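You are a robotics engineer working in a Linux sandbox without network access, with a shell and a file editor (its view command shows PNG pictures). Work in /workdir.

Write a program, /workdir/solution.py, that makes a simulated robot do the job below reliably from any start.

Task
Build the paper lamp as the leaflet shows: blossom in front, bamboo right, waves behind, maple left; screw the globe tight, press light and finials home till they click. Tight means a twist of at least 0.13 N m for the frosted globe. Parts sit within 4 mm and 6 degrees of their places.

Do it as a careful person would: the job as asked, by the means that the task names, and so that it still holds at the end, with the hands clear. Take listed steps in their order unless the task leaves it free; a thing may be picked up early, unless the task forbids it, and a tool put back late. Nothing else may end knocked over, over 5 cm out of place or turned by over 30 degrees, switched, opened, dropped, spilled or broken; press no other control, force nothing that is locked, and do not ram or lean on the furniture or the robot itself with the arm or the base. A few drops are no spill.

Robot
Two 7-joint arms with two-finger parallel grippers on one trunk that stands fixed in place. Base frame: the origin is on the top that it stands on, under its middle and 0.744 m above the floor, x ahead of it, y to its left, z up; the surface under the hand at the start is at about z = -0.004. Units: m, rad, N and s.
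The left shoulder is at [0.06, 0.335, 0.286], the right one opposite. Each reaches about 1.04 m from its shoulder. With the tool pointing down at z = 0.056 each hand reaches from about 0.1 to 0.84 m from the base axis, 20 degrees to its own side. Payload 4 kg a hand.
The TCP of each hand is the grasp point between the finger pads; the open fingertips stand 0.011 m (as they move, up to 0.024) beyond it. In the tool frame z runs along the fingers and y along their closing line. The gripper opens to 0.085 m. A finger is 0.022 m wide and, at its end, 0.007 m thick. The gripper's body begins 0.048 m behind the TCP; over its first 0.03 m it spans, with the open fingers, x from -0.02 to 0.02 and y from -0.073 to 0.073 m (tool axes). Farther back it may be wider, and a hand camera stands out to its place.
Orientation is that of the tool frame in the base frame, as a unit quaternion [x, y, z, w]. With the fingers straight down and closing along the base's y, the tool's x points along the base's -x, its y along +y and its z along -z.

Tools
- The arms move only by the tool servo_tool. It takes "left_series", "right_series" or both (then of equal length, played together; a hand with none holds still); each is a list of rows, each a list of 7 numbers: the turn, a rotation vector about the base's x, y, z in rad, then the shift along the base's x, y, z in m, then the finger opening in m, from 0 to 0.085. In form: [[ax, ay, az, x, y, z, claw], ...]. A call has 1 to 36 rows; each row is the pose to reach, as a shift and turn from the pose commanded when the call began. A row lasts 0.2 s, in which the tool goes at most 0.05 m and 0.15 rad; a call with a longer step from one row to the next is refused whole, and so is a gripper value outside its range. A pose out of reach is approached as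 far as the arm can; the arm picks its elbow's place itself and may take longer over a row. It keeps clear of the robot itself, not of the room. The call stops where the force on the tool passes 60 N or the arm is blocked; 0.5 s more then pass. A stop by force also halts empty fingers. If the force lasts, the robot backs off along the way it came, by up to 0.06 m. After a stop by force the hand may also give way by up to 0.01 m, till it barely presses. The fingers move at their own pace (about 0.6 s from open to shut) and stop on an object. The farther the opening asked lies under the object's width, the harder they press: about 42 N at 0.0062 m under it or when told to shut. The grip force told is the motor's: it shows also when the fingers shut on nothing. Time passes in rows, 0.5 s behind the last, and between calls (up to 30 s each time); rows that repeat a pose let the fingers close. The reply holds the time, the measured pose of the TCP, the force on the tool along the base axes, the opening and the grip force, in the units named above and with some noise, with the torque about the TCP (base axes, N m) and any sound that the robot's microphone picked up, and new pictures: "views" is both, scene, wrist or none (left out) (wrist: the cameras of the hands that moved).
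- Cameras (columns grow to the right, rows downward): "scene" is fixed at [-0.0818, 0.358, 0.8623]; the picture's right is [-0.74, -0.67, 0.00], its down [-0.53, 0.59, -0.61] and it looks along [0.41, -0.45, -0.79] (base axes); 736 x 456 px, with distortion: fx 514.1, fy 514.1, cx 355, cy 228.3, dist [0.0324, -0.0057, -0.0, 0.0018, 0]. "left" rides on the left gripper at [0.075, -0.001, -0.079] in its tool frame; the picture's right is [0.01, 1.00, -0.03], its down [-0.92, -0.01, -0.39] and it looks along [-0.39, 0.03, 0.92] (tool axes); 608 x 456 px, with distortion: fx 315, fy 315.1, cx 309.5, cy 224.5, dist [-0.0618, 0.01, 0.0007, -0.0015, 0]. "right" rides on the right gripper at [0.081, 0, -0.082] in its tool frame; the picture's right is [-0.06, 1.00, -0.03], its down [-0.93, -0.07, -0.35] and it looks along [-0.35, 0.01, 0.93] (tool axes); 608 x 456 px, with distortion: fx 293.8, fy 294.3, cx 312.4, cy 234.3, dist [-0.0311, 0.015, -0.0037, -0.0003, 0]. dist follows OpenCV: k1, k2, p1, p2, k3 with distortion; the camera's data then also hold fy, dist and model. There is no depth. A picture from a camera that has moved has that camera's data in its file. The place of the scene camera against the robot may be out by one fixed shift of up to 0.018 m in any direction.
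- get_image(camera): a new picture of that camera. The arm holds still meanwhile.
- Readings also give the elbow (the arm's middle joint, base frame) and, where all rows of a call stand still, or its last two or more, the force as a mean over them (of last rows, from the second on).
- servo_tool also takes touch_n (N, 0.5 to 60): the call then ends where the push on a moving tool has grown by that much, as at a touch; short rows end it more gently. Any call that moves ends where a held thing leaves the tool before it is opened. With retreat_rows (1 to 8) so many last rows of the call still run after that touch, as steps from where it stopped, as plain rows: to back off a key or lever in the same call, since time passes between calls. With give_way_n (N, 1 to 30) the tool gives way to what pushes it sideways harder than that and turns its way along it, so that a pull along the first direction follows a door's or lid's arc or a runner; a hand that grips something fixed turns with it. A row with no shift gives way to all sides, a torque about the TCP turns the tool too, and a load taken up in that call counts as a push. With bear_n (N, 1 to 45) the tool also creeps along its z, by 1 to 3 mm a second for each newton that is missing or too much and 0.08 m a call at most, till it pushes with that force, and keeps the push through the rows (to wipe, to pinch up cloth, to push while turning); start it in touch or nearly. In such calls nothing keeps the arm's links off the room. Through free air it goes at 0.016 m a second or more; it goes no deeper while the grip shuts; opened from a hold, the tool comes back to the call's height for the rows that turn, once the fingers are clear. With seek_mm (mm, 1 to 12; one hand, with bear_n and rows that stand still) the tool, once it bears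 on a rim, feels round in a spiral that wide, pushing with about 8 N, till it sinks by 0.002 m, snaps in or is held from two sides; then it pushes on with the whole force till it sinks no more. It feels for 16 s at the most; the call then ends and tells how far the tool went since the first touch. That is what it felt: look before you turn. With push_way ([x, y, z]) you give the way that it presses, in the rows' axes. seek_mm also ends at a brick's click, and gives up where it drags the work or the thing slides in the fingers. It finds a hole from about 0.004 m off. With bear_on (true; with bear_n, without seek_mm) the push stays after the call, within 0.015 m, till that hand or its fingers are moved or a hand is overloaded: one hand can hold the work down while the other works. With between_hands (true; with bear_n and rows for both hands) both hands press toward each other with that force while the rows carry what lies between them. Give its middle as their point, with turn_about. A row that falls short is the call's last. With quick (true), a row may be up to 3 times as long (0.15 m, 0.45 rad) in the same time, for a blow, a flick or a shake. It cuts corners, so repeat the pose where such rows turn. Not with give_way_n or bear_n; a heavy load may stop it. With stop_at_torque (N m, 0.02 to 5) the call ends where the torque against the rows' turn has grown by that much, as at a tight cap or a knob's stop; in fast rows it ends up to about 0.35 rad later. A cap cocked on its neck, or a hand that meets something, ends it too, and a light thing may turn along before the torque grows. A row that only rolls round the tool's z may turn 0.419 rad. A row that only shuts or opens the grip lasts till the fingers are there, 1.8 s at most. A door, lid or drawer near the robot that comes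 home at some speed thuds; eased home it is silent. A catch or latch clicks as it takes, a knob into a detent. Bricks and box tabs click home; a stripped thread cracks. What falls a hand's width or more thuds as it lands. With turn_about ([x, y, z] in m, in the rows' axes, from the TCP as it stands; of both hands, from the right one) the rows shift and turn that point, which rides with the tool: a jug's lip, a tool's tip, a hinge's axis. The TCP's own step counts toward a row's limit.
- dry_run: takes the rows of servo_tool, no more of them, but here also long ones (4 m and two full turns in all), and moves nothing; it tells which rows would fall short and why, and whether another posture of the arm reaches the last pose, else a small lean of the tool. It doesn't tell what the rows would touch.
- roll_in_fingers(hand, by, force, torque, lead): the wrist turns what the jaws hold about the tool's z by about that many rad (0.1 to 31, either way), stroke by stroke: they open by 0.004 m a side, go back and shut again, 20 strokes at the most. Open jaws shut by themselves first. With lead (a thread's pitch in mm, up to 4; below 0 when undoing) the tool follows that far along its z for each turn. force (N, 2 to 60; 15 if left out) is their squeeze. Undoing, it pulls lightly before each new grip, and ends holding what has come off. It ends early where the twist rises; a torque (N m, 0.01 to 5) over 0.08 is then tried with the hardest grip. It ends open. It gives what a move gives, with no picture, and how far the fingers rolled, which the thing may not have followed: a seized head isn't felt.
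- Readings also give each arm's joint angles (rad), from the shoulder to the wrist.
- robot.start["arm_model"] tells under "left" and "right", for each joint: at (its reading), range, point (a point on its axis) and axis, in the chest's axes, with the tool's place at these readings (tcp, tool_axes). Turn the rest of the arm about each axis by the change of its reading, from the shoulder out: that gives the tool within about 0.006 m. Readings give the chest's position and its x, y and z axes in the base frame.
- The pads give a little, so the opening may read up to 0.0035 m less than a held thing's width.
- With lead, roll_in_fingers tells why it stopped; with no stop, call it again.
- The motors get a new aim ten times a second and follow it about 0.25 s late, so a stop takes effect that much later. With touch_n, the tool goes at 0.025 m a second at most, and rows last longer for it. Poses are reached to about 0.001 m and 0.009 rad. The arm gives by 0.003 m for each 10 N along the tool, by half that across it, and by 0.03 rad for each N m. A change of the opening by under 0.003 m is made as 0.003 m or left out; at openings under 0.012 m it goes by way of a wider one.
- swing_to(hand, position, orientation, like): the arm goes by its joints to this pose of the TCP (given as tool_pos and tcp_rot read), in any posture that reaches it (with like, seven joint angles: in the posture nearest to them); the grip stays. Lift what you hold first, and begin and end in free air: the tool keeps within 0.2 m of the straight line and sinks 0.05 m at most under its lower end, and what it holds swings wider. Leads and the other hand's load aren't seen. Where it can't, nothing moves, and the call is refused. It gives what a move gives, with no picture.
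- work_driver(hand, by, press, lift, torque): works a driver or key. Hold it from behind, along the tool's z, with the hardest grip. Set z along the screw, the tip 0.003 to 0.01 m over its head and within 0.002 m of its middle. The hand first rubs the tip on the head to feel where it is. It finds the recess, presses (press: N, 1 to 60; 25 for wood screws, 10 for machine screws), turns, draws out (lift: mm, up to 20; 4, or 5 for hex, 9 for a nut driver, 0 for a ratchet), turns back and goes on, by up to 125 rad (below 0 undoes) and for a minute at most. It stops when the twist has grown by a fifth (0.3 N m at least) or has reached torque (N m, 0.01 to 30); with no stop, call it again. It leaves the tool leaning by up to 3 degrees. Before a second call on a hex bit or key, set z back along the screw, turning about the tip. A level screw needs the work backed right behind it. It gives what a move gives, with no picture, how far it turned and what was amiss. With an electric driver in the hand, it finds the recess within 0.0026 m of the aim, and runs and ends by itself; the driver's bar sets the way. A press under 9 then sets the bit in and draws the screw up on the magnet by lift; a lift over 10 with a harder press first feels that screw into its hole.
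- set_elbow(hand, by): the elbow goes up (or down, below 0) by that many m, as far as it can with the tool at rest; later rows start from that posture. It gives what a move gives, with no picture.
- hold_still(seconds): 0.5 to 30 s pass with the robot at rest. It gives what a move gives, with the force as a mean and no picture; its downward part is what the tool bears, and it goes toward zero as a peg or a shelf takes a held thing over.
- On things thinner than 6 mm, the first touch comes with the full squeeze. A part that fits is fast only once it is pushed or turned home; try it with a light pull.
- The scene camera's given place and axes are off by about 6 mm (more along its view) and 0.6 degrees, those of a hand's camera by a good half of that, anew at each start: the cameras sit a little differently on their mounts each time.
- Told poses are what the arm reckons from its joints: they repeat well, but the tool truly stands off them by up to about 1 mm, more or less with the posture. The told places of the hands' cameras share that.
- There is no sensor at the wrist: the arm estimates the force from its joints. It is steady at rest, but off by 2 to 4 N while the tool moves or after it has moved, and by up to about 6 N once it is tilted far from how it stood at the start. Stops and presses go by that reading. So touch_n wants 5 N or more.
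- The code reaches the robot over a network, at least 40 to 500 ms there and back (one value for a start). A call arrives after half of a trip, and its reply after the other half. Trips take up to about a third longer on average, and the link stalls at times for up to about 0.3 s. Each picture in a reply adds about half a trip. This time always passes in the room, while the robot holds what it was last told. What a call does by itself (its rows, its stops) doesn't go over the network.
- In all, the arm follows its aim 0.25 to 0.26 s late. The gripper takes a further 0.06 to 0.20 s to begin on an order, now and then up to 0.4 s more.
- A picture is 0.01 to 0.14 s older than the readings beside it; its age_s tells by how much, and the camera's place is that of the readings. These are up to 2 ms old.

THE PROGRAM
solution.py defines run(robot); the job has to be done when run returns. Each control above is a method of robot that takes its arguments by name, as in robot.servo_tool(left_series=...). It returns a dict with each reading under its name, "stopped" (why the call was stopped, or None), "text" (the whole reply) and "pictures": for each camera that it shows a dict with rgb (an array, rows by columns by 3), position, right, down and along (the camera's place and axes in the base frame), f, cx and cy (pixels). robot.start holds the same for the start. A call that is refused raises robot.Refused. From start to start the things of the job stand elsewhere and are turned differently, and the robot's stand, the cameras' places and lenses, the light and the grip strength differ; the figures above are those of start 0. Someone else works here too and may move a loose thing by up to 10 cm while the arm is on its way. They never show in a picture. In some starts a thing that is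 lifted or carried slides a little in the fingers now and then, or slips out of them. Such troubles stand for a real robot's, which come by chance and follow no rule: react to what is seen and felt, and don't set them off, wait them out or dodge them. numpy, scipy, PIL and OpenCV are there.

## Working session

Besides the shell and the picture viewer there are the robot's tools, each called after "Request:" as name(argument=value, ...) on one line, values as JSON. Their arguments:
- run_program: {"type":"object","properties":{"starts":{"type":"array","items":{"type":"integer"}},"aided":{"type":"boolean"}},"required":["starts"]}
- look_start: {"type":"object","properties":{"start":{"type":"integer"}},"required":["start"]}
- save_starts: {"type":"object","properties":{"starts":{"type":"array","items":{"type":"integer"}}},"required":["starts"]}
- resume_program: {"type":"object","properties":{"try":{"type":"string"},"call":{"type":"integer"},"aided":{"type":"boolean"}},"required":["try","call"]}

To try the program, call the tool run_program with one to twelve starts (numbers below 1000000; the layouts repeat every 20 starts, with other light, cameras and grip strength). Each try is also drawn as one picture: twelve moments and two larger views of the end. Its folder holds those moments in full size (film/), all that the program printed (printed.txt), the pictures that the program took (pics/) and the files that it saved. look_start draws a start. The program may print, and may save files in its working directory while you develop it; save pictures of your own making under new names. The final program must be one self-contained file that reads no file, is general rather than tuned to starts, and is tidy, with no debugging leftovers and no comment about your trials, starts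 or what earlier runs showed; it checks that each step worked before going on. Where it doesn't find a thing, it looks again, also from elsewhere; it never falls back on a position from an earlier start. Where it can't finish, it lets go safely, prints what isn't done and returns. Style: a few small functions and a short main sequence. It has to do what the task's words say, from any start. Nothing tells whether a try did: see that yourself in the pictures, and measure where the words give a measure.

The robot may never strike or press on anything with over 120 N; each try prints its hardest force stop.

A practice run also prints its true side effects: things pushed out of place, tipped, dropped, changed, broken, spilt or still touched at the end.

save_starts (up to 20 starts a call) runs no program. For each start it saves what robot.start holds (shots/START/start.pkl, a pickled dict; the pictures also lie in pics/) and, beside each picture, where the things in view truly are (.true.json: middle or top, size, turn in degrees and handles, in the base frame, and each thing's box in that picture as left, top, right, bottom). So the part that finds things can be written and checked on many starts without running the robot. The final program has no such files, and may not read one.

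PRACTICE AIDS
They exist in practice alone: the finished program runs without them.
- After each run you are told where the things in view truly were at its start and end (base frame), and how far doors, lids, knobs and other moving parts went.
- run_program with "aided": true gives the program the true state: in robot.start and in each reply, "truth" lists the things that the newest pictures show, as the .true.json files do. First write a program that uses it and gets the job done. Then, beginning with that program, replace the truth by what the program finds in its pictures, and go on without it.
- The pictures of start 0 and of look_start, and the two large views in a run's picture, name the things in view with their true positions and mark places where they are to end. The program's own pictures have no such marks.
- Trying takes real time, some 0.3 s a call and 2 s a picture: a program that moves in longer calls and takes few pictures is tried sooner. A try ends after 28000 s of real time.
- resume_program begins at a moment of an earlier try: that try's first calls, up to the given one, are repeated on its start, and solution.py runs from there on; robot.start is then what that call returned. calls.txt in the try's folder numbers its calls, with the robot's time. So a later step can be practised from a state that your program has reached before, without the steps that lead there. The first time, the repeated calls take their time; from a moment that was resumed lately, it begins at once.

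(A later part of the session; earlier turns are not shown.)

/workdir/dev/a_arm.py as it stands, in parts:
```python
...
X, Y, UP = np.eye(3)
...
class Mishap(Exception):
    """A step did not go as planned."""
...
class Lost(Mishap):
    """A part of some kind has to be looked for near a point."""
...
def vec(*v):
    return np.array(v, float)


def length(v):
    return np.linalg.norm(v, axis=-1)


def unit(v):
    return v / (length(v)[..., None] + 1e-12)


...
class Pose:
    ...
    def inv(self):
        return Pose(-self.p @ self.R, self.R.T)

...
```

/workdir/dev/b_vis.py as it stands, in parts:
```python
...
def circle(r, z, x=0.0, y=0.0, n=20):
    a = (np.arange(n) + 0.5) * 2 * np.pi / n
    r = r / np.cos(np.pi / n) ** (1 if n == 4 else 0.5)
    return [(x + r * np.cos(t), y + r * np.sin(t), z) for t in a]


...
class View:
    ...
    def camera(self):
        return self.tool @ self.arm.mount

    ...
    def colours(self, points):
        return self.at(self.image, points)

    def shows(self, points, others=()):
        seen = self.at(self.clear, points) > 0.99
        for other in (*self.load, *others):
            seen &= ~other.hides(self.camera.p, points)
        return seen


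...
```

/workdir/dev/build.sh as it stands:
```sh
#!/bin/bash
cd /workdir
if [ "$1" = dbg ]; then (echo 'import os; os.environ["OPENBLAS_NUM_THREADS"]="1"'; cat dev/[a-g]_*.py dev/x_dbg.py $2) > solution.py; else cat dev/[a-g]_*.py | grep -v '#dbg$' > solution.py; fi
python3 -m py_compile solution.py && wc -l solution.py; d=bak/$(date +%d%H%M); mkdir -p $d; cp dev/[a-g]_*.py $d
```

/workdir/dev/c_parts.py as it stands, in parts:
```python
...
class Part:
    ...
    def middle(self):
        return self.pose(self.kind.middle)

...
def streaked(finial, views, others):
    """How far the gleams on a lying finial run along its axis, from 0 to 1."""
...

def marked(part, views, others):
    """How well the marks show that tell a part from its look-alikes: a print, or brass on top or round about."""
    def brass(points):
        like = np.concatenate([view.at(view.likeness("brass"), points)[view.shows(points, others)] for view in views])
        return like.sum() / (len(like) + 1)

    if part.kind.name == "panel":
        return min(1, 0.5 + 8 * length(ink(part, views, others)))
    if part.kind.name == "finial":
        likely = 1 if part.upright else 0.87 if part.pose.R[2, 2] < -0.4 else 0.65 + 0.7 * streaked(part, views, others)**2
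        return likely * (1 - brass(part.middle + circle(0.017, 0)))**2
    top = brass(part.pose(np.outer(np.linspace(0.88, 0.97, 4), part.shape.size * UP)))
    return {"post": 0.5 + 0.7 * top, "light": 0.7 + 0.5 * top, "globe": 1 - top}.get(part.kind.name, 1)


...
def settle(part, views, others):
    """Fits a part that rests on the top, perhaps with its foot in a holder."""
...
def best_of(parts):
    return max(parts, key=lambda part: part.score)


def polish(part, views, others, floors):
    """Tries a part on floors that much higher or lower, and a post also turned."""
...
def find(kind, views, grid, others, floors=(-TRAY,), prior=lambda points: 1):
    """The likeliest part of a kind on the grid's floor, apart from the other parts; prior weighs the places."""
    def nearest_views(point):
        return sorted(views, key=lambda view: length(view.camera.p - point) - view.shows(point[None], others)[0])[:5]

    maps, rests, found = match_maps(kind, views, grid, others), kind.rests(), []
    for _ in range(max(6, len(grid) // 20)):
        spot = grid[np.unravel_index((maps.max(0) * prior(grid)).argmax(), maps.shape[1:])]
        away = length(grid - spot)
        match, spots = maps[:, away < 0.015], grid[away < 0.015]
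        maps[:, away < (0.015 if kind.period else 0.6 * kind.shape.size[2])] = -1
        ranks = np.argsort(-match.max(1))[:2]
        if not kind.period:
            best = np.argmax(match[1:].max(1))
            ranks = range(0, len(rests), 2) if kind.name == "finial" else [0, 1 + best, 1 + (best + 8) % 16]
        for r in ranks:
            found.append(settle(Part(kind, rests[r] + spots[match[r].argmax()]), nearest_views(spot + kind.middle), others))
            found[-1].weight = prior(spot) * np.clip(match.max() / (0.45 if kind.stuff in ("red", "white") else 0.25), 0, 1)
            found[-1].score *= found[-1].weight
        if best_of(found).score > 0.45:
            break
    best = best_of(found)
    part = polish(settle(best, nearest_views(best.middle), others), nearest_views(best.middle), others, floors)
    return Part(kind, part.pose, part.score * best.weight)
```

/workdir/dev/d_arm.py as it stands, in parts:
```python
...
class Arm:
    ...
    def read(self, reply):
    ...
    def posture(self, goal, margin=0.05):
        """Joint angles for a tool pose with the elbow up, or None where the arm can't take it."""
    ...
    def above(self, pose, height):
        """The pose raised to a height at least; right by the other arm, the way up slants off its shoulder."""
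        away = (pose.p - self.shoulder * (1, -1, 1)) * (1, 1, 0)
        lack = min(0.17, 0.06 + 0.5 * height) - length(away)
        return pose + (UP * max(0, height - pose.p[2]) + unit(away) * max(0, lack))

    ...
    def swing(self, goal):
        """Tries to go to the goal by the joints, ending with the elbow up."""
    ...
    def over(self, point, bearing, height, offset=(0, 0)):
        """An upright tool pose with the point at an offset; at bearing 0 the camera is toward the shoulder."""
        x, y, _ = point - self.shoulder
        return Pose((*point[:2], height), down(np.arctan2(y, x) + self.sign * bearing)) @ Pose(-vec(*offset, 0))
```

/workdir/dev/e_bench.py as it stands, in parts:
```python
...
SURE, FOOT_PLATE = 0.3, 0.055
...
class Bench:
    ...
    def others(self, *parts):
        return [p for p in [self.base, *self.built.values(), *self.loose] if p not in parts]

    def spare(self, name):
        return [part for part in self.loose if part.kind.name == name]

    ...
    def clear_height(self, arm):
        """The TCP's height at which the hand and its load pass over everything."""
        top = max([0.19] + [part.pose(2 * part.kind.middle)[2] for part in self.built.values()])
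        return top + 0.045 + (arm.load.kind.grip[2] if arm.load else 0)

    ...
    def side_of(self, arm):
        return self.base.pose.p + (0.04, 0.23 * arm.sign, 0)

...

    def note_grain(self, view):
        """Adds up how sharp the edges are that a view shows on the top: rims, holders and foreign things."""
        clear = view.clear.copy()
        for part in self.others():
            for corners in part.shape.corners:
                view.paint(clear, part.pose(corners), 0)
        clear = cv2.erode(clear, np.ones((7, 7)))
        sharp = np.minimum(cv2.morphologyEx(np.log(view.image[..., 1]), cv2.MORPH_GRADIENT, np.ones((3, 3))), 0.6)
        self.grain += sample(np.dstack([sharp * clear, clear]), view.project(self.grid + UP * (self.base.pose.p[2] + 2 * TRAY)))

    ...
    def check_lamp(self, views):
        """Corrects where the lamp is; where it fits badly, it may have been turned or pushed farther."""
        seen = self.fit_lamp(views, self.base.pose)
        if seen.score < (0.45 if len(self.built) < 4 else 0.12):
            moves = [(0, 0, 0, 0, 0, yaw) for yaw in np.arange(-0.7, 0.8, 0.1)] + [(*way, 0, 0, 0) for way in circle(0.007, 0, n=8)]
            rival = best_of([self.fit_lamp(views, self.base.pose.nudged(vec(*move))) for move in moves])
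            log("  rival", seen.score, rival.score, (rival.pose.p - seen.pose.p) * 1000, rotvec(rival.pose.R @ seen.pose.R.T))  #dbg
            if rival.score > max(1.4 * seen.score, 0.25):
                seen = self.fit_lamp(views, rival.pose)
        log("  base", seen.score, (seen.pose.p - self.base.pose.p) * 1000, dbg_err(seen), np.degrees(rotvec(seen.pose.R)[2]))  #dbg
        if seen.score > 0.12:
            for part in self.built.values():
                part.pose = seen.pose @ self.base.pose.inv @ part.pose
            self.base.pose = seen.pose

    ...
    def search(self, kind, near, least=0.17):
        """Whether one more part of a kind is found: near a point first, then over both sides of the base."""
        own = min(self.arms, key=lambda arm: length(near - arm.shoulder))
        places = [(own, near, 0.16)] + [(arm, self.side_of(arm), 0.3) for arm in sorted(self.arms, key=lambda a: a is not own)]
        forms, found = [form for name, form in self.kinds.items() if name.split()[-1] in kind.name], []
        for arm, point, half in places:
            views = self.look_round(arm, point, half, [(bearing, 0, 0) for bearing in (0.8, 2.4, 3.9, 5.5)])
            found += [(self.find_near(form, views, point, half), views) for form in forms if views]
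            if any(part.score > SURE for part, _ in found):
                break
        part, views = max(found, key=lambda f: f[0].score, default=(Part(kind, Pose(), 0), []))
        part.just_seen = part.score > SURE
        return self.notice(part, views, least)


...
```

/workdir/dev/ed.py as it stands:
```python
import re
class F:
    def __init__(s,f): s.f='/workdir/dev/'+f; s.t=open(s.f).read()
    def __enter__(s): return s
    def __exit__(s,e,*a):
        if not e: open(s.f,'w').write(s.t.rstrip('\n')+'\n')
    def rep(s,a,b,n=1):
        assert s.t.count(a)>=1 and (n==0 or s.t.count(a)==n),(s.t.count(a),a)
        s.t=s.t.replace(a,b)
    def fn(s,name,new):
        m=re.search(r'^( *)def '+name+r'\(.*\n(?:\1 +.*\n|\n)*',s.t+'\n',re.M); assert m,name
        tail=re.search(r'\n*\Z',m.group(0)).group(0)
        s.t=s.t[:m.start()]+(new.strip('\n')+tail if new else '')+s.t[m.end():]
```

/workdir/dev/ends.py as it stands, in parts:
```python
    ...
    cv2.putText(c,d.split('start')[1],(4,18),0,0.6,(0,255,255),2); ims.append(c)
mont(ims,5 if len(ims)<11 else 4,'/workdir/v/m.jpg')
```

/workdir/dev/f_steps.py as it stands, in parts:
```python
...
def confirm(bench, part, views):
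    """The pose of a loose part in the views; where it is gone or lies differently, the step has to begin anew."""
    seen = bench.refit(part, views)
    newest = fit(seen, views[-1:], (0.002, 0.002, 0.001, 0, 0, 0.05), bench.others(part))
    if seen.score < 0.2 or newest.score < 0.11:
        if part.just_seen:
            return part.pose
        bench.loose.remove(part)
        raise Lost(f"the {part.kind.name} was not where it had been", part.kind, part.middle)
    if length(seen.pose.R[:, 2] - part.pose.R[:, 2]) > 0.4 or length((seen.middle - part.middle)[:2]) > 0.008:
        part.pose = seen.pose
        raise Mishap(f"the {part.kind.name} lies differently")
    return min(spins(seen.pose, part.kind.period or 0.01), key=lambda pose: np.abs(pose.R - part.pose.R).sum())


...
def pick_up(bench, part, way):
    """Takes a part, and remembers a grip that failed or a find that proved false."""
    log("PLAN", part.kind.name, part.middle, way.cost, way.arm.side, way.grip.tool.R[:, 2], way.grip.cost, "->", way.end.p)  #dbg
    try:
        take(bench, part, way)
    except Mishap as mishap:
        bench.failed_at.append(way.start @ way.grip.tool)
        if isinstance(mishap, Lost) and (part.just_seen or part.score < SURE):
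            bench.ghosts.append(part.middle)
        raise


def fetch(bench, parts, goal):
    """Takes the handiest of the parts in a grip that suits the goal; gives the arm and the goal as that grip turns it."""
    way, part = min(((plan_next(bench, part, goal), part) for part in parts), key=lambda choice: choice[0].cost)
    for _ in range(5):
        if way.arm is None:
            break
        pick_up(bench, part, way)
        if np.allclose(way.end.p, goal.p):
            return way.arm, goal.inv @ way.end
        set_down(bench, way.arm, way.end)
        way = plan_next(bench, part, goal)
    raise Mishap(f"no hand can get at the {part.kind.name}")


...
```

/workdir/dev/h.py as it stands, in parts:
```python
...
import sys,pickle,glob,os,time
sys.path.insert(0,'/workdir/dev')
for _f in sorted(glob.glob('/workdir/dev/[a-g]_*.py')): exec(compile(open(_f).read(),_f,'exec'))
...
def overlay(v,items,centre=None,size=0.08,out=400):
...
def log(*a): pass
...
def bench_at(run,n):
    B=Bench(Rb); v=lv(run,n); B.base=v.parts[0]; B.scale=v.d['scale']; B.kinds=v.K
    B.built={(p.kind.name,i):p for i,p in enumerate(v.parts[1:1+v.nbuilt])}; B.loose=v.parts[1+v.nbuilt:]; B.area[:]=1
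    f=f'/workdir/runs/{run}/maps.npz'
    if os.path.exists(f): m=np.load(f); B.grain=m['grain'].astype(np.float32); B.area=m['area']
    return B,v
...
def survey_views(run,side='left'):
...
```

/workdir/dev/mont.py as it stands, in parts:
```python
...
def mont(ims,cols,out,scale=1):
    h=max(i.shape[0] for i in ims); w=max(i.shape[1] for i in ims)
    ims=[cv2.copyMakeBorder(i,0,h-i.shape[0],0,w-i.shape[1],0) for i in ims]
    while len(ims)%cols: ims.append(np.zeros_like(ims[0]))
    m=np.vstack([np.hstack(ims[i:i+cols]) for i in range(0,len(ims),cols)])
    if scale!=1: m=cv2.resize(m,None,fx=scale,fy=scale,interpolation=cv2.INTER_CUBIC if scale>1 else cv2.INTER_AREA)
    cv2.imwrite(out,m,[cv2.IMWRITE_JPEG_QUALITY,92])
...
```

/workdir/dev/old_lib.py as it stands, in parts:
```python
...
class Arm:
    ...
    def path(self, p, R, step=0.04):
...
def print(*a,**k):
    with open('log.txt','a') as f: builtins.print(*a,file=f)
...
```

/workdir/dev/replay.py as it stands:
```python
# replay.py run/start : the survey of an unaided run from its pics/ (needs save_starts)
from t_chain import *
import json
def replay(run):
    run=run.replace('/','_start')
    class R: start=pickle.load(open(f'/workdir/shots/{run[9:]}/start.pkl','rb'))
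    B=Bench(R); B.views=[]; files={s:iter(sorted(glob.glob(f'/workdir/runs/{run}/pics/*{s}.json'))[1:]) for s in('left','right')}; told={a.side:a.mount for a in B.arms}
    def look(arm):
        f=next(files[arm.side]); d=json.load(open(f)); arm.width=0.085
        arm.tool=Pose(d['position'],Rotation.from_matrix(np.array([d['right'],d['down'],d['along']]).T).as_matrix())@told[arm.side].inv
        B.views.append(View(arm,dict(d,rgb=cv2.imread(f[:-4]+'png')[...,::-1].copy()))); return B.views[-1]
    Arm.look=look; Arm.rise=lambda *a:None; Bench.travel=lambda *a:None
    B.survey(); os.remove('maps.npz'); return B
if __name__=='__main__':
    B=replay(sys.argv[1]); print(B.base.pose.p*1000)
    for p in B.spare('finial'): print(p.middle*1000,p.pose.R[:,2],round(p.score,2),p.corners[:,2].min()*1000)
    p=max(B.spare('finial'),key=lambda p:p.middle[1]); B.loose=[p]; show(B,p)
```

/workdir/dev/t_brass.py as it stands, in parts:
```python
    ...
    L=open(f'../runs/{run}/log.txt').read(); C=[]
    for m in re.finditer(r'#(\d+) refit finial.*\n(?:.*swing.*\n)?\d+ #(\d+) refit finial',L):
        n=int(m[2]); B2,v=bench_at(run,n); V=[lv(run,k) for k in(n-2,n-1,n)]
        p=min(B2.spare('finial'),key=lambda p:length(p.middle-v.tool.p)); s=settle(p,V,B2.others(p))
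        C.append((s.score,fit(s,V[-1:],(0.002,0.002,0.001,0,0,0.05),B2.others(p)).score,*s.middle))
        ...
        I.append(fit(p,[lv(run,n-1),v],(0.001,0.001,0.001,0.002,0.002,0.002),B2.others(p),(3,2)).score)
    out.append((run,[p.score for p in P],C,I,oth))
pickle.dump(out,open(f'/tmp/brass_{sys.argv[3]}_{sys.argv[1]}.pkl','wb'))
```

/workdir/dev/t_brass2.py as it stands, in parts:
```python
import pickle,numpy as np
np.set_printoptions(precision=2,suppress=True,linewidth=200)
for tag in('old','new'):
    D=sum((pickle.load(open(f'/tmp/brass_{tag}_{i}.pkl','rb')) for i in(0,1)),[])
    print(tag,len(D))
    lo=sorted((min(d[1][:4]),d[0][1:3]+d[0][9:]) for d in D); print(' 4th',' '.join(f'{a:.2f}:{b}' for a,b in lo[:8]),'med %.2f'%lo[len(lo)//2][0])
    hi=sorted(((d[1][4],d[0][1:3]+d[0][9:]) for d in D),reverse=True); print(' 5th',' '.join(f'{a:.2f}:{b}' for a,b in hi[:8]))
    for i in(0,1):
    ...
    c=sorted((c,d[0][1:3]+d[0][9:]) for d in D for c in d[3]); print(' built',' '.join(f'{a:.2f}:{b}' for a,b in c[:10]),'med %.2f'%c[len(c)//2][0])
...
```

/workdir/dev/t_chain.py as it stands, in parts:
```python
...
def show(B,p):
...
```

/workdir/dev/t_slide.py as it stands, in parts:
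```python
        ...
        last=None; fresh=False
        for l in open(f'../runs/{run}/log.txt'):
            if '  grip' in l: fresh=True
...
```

```bash
cd /workdir/dev; cat > /tmp/e.py <<'E'
import sys; sys.path.insert(0,'/workdir/dev')
from ed import F
with F('c_parts.py') as f:
    f.rep('''    best = best_of(found)
    part = polish(settle(best, nearest_views(best.middle), others), nearest_views(best.middle), others, floors)
    return''','''    best = best_of(found)
    near = nearest_views(best.middle)
    rivals = [best] + [part for part in found if part.upright and not best.upright and length(part.middle - best.middle) < 0.015]
    part = best_of([polish(settle(rival, near, others), near, others, floors) for rival in rivals])
    return''')
with F('e_bench.py') as f:
    f.rep('''            moves = [(0, 0, 0, 0, 0, yaw) for yaw in np.arange(-0.7, 0.8, 0.1)] + [(*way, 0, 0, 0) for way in circle(0.007, 0, n=8)]
''','''            moves = [(0, 0, 0, 0, 0, yaw) for yaw in np.arange(-0.7, 0.8, 0.1)]
            moves += [(*way, 0, 0, 0) for way in circle(0.007, 0, n=8)]
''')
    f.rep('''        own = min(self.arms, key=lambda arm: length(near - arm.shoulder))
        places = [(own, near, 0.16)] + [(arm, self.side_of(arm), 0.3) for arm in sorted(self.arms, key=lambda a: a is not own)]
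''','''        arms = sorted(self.arms, key=lambda arm: length(near - arm.shoulder))
        cramped = length((near - arms[0].shoulder)[:2]) < 0.25
        places = [(arms[1] if cramped else arms[0], near, 0.16)] + [(arm, self.side_of(arm), 0.3) for arm in arms]
''')
with F('f_steps.py') as f:
    f.rep('''    raise Mishap(f"no hand can get at the {part.kind.name}")
''','''    bench.loose.remove(part)
    bench.ghosts += [part.middle] * int(part.just_seen or part.score < SURE)
    raise Lost(f"no hand can get at the {part.kind.name}", part.kind, part.middle)
''')
E
python /tmp/e.py; python replay.py 039/919; cat > t_tmp.py <<'E'
from h import *
B,v=bench_at('037_start739',173)
for P in ((.121,.274),(.086,.275),(.2,.2),(.25,.2),(.26,.25),(.28,.2),(.2,-.35),(.24,-.45),(.24,-.53),(.07,-.08)):
    P=vec(*P,0)
    print(P,round(min(length((P-a.shoulder)[:2]) for a in B.arms),2),[sum(a.posture(a.above(a.over(P,b,.16),B.clear_height(a))) is not None for b in (0.8,2.4,3.9,5.5)) for a in B.arms])
E
python t_tmp.py
```

```text
[291.27 -28.9   -6.21]
[249.78 178.33   8.97] [-0. -0.  1.] 0.45 -1.7323839497719717
[213.4  202.55   9.16] [-0. -0.  1.] 0.46 -1.5446545630045287
[163.49  70.58   3.52] [-0.  0.  1.] 0.49 -7.188444696792825
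[122.82 274.84  -2.93] [ 0.    0.66 -0.75] 0.38 -11.440298373789222
none

[0.12 0.27 0.  ] 0.09 [0, 1]
[0.09 0.28 0.  ] 0.07 [0, 1]
[0.2 0.2 0. ] 0.19 [4, 3]
[0.25 0.2  0.  ] 0.23 [4, 4]
[0.26 0.25 0.  ] 0.22 [4, 4]
[0.28 0.2  0.  ] 0.26 [4, 4]
[ 0.2  -0.35  0.  ] 0.14 [0, 2]
[ 0.24 -0.45  0.  ] 0.22 [0, 4]
[ 0.24 -0.53  0.  ] 0.27 [0, 4]
[ 0.07 -0.08  0.  ] 0.26 [0, 0]
```

```bash
cd /workdir/dev; python - <<'E'
import sys; sys.path.insert(0,'/workdir/dev')
from ed import F
with F('e_bench.py') as f:
    if 'cramped' in f.t:
        f.rep('''        cramped = length((near - arms[0].shoulder)[:2]) < 0.25
        places = [(arms[1] if cramped else arms[0], near, 0.16)]''','''        places = [(arms[0], near, 0.16)]''')
E
cat > t_tmp.py <<'E'
from replay import *
B=replay('039/919'); p=max(B.spare('finial'),key=lambda p:p.middle[1]); o=B.others(p); K=p.kind
V=[v for v in B.views if v.arm.side=='left']
near=sorted(V,key=lambda view: length(view.camera.p - p.middle) - view.shows(p.middle[None], o)[0])[:5]
print([round(length(v.camera.p-p.middle),2) for v in near],[v.shows(p.middle[None],o)[0] for v in near])
for z in (-.006,0):
    s=settle(Part(K,Pose((.122,.274,z))),near,o); print(s.middle*1000,s.score,marked(s,near,o))
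s0=settle(Part(K,Pose((.122,.274,-.006))),near,o)
s=settle(p,near,o); print(s.middle*1000,s.score,marked(s,near,o))
mont([overlay(w,it,vec(.121,.274,.004),0.06,300) for it in ([],[(K.shape,s0.pose,(0,255,0)),(K.shape,p.pose,(255,0,255))]) for w in near],5,'/workdir/v/m.jpg')
E
python t_tmp.py
```

```text
[np.float64(0.41), np.float64(0.42), np.float64(0.45), np.float64(0.46), np.float64(0.49)] [np.True_, np.True_, np.True_, np.True_, np.True_]
[122.   273.53   4.2 ] 0.35168754934404894 0.7331035
[122.52 273.11   5.54] 0.33283856093229364 0.7081739
[122.51 274.98  -3.5 ] 0.39839031871939506 0.7245013
```

View /workdir/v/m.jpg

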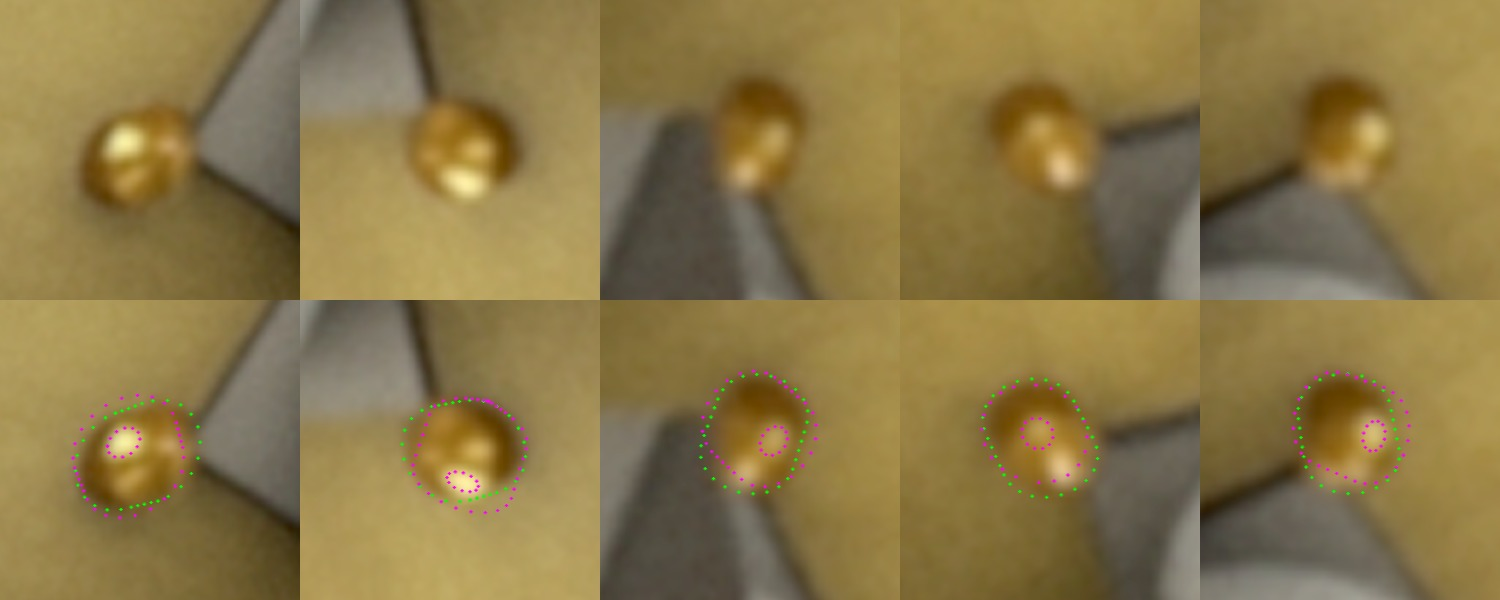

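```bash
cd /workdir/dev; cat > t_tmp.py <<'E'
from replay import *
import re
def ratio(p,V,o):
    P=p.pose(vec((0,0,0),*circle(6.5,0,n=8))*p.shape.scale/1000)
    T=[np.log(v.colours(P).sum(1)) for v in V if v.shows(P,o).all() and unit(p.pose.inv(v.camera.p))[2]<-0.3]
    return np.array([t[0]-t[1:].mean() for t in T])
for run in RUNS:
    if int(run[9:])%20==2 and run[:3]>='025':
        vs,f=survey_views(run)
        for p in f.parts:
            if p.kind.name=='finial' and p.pose.R[2,2]<-.4: print(run,ratio(p,vs,[q for q in f.parts if q is not p]))
        L=open(f'../runs/{run}/log.txt').read()
        for m in re.finditer(r'#(\d+) refit finial.*\n(?:.*swing.*\n)?\d+ #(\d+) refit finial',L):
            n=int(m[2]); B2,v=bench_at(run,n); p=min(B2.spare('finial'),key=lambda p:length(p.middle-v.tool.p))
            if p.pose.R[2,2]<-.4: print('  close',ratio(p,[lv(run,k) for k in range(n-5,n+1)],B2.others(p)))
B=replay('039/919'); p=max(B.spare('finial'),key=lambda p:p.middle[1]); o=B.others(p)
print('false',ratio(p,[v for v in B.views if v.arm.side=='left'],o))
p.pose+=UP*.0053; B.loose=[p]; show(B,p)
E
python t_tmp.py
```

```text
025_start302 [-2.06 -1.43 -2.67 -2.98 -2.47 -2.99]
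  close [-2.89 -2.37 -1.89 -2.32]Traceback (most recent call last):
  File "/workdir/dev/t_tmp.py", line 10, in <module>
    for p in f.parts:
             ^^^^^^^
AttributeError: 'NoneType' object has no attribute 'parts'
```

```bash
cd /workdir/dev; sed -i 's/        for p in f.parts:/        for p in (f.parts if f else []):/' t_tmp.py; python t_tmp.py
```

```text
025_start302 [-2.06 -1.43 -2.67 -2.98 -2.47 -2.99]
  close [-2.89 -2.37 -1.89 -2.32]
  close [-1.44 -1.21 -2.   -1.33 -1.31]
028_start422 [-2.02 -1.65 -1.58 -1.34 -1.74]
  close [-2.4  -1.47 -1.46]
029_start602 [-2.24 -0.94 -2.96 -1.89 -2.92]
  close [-2.78 -2.92 -2.74 -2.95]
038_start742 [-1.27 -2.83 -2.55 -3.21]
  close [-1.51 -1.19 -1.09]
false [1.7  0.8  1.21 0.9  1.9 ]
none
```

```bash
cd /workdir/dev; cat > /tmp/e.py <<'E'
import sys; sys.path.insert(0,'/workdir/dev')
from ed import F
with F('c_parts.py') as f:
    f.rep('''    near = nearest_views(best.middle)
    rivals = [best] + [part for part in found if part.upright and not best.upright and length(part.middle - best.middle) < 0.015]
    part = best_of([polish(settle(rival, near, others), near, others, floors) for rival in rivals])
''','''    part = polish(settle(best, nearest_views(best.middle), others), nearest_views(best.middle), others, floors)
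''')
    f.rep('''def marked(part''','''def holed(finial, views, others):
    """How plainly the hole of a finial that rests on its cone shows dark, from 0 to 1."""
    points = finial.pose(vec((0, 0, 0), *circle(6.5, 0, n=8)) * finial.shape.scale / 1000)
    facing = [view for view in views if view.shows(points, others).all() and unit(finial.pose.inv(view.camera.p))[2] < -0.3]
    tones = [np.log(view.colours(points).sum(1)) for view in facing]
    return np.mean([1] + [np.clip(tone[1:].mean() - tone[0], 0, 1) for tone in tones])


def marked(part''')
    f.rep('''        likely = 1 if part.upright else 0.87 if part.pose.R[2, 2] < -0.4 else 0.65 + 0.7 * streaked(part, views, others)**2
        return likely * (1 - brass(part.middle + circle(0.017, 0)))**2
''','''        alone = (1 - brass(part.middle + circle(0.017, 0)))**2
        if part.pose.R[2, 2] < -0.4:
            return alone * (0.5 + 0.42 * holed(part, views, others))
        return alone * (1 if part.upright else 0.65 + 0.7 * streaked(part, views, others)**2)
''')
with F('e_bench.py') as f:
    f.rep('''    def note_grain(self''','''    def distrust(self, part):
        """Remembers the place of a find that may have been false."""
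        if part.just_seen or part.score < SURE:
            self.ghosts.append(part.middle)

    def note_grain(self''')
with F('f_steps.py') as f:
    f.rep("    bench.ghosts += [part.middle] * int(part.just_seen or part.score < SURE)\n","    bench.distrust(part)\n")
    f.rep('''        if isinstance(mishap, Lost) and (part.just_seen or part.score < SURE):
            bench.ghosts.append(part.middle)
''','''        if isinstance(mishap, Lost):
            bench.distrust(part)
''')
E
python /tmp/e.py; python replay.py 039/919; sed -i 's/out.append((run,\[p.score for p in P\],C,I,oth))/out.append((run,[p.score for p in P],C,I,oth,[(p.pose.R[2,2],p.corners[:,2].min()-B.base.pose.p[2]) for p in P[:4]]))/' t_brass.py; python t_brass.py 0 2 new2 > /tmp/b0.txt 2>&1 & python t_brass.py 1 2 new2 > /tmp/b1.txt 2>&1; wait
```

```text
[291.27 -28.9   -6.21]
[249.78 178.33   8.97] [-0. -0.  1.] 0.45 -1.7323839497719717
[213.4  202.55   9.16] [-0. -0.  1.] 0.46 -1.5446545630045287
[163.49  70.58   3.52] [-0.  0.  1.] 0.49 -7.188444696792825
[121.39 273.96   2.73] [ 0. -0.  1.] 0.36 -7.979278397564364
21.1 right [ 0.38  0.   -0.92] 2.5 lean23 hard0 floor0 soft399/18 to [ 0.43  0.03 -0.  ] lean22 hard0 floor0 soft0/-10 2s
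2.2 left [ 0.  0. -1.] 0.0 lean0 hard0 floor0 soft0/-8 to [0.33 0.03 0.16] lean0 hard0 floor0 soft0/-139 0s
Still running in the background as job /tmp/bash_jobs.1000/ec932a53b555 (pid 18487).
```

```bash
cd /workdir/dev; cat /tmp/b0.txt /tmp/b1.txt; sed -i "s/('old','new')/('new2',)/" t_brass2.py; cat >> t_brass2.py <<'E'
print('not upright',[(d[0][1:3]+d[0][9:],round(float(a),2)) for d in D for a,z in d[5] if a<.9])
print('lowest',[(b,round(float(z)*1000,1)) for z,b in sorted((z,d[0][1:3]+d[0][9:]) for d in D for a,z in d[5])[:6]])
print('layout2',[d[0] for d in D if int(d[0][9:])%20==2])
E
python t_brass2.py
```

```text
new2 96
 4th 0.25:25306 0.28:37734 0.29:38746 0.32:37738 0.33:31706 0.33:25316 0.34:23311 0.34:37737 med 0.49
 5th 0.19:38741 0.17:22301 0.16:25401 0.16:22307 0.14:23307 0.14:29604 0.14:28501 0.14:25318
 conf 0.17:25306 0.20:22302 0.21:28517 0.24:22302 0.25:38753 0.26:25306 0.28:29613 0.29:29514 0.30:37732 0.31:25306 0.32:23302 0.32:37734 0.32:28514 0.32:23307 med 0.55
 conf 0.02:28422 0.02:29605 0.03:23300 0.03:38743 0.03:29514 0.04:29613 0.04:37732 0.04:23308 0.12:38751 0.16:25306 0.17:25306 0.19:29612 0.21:37734 0.21:28319 med 0.44
 built 0.05:22302 0.14:38751 0.15:23308 0.18:25316 0.19:29612 0.21:29610 0.21:25316 0.22:23315 0.22:38748 0.22:31728 med 0.38
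 oth [0.48 0.53 0.61 0.27 0.38 0.48 0.35 0.45 0.56]
not upright [('38742', -0.75), ('28422', -0.75), ('25302', -0.75), ('29602', -0.75), ('25422', -0.75), ('23302', -0.75), ('22302', -0.75)]
lowest [('26319', -3.5), ('37731', -1.9), ('25407', -1.7), ('22301', -1.3), ('22319', -1.2), ('29616', -1.1)]
layout2 ['038_start742', '028_start422', '025_start302', '029_start602', '025_start422', '023_start302', '022_start302']
```

```bash
cd /workdir; dev/build.sh; grep -c "dbg\|[^.]log(\|open(\|pickle\|savez\|truth\|imwrite" solution.py; python -c "import solution"; rm -rf __pycache__; cp solution.py bak/final_candidate2.py
```

```text
1582 solution.py
0
```

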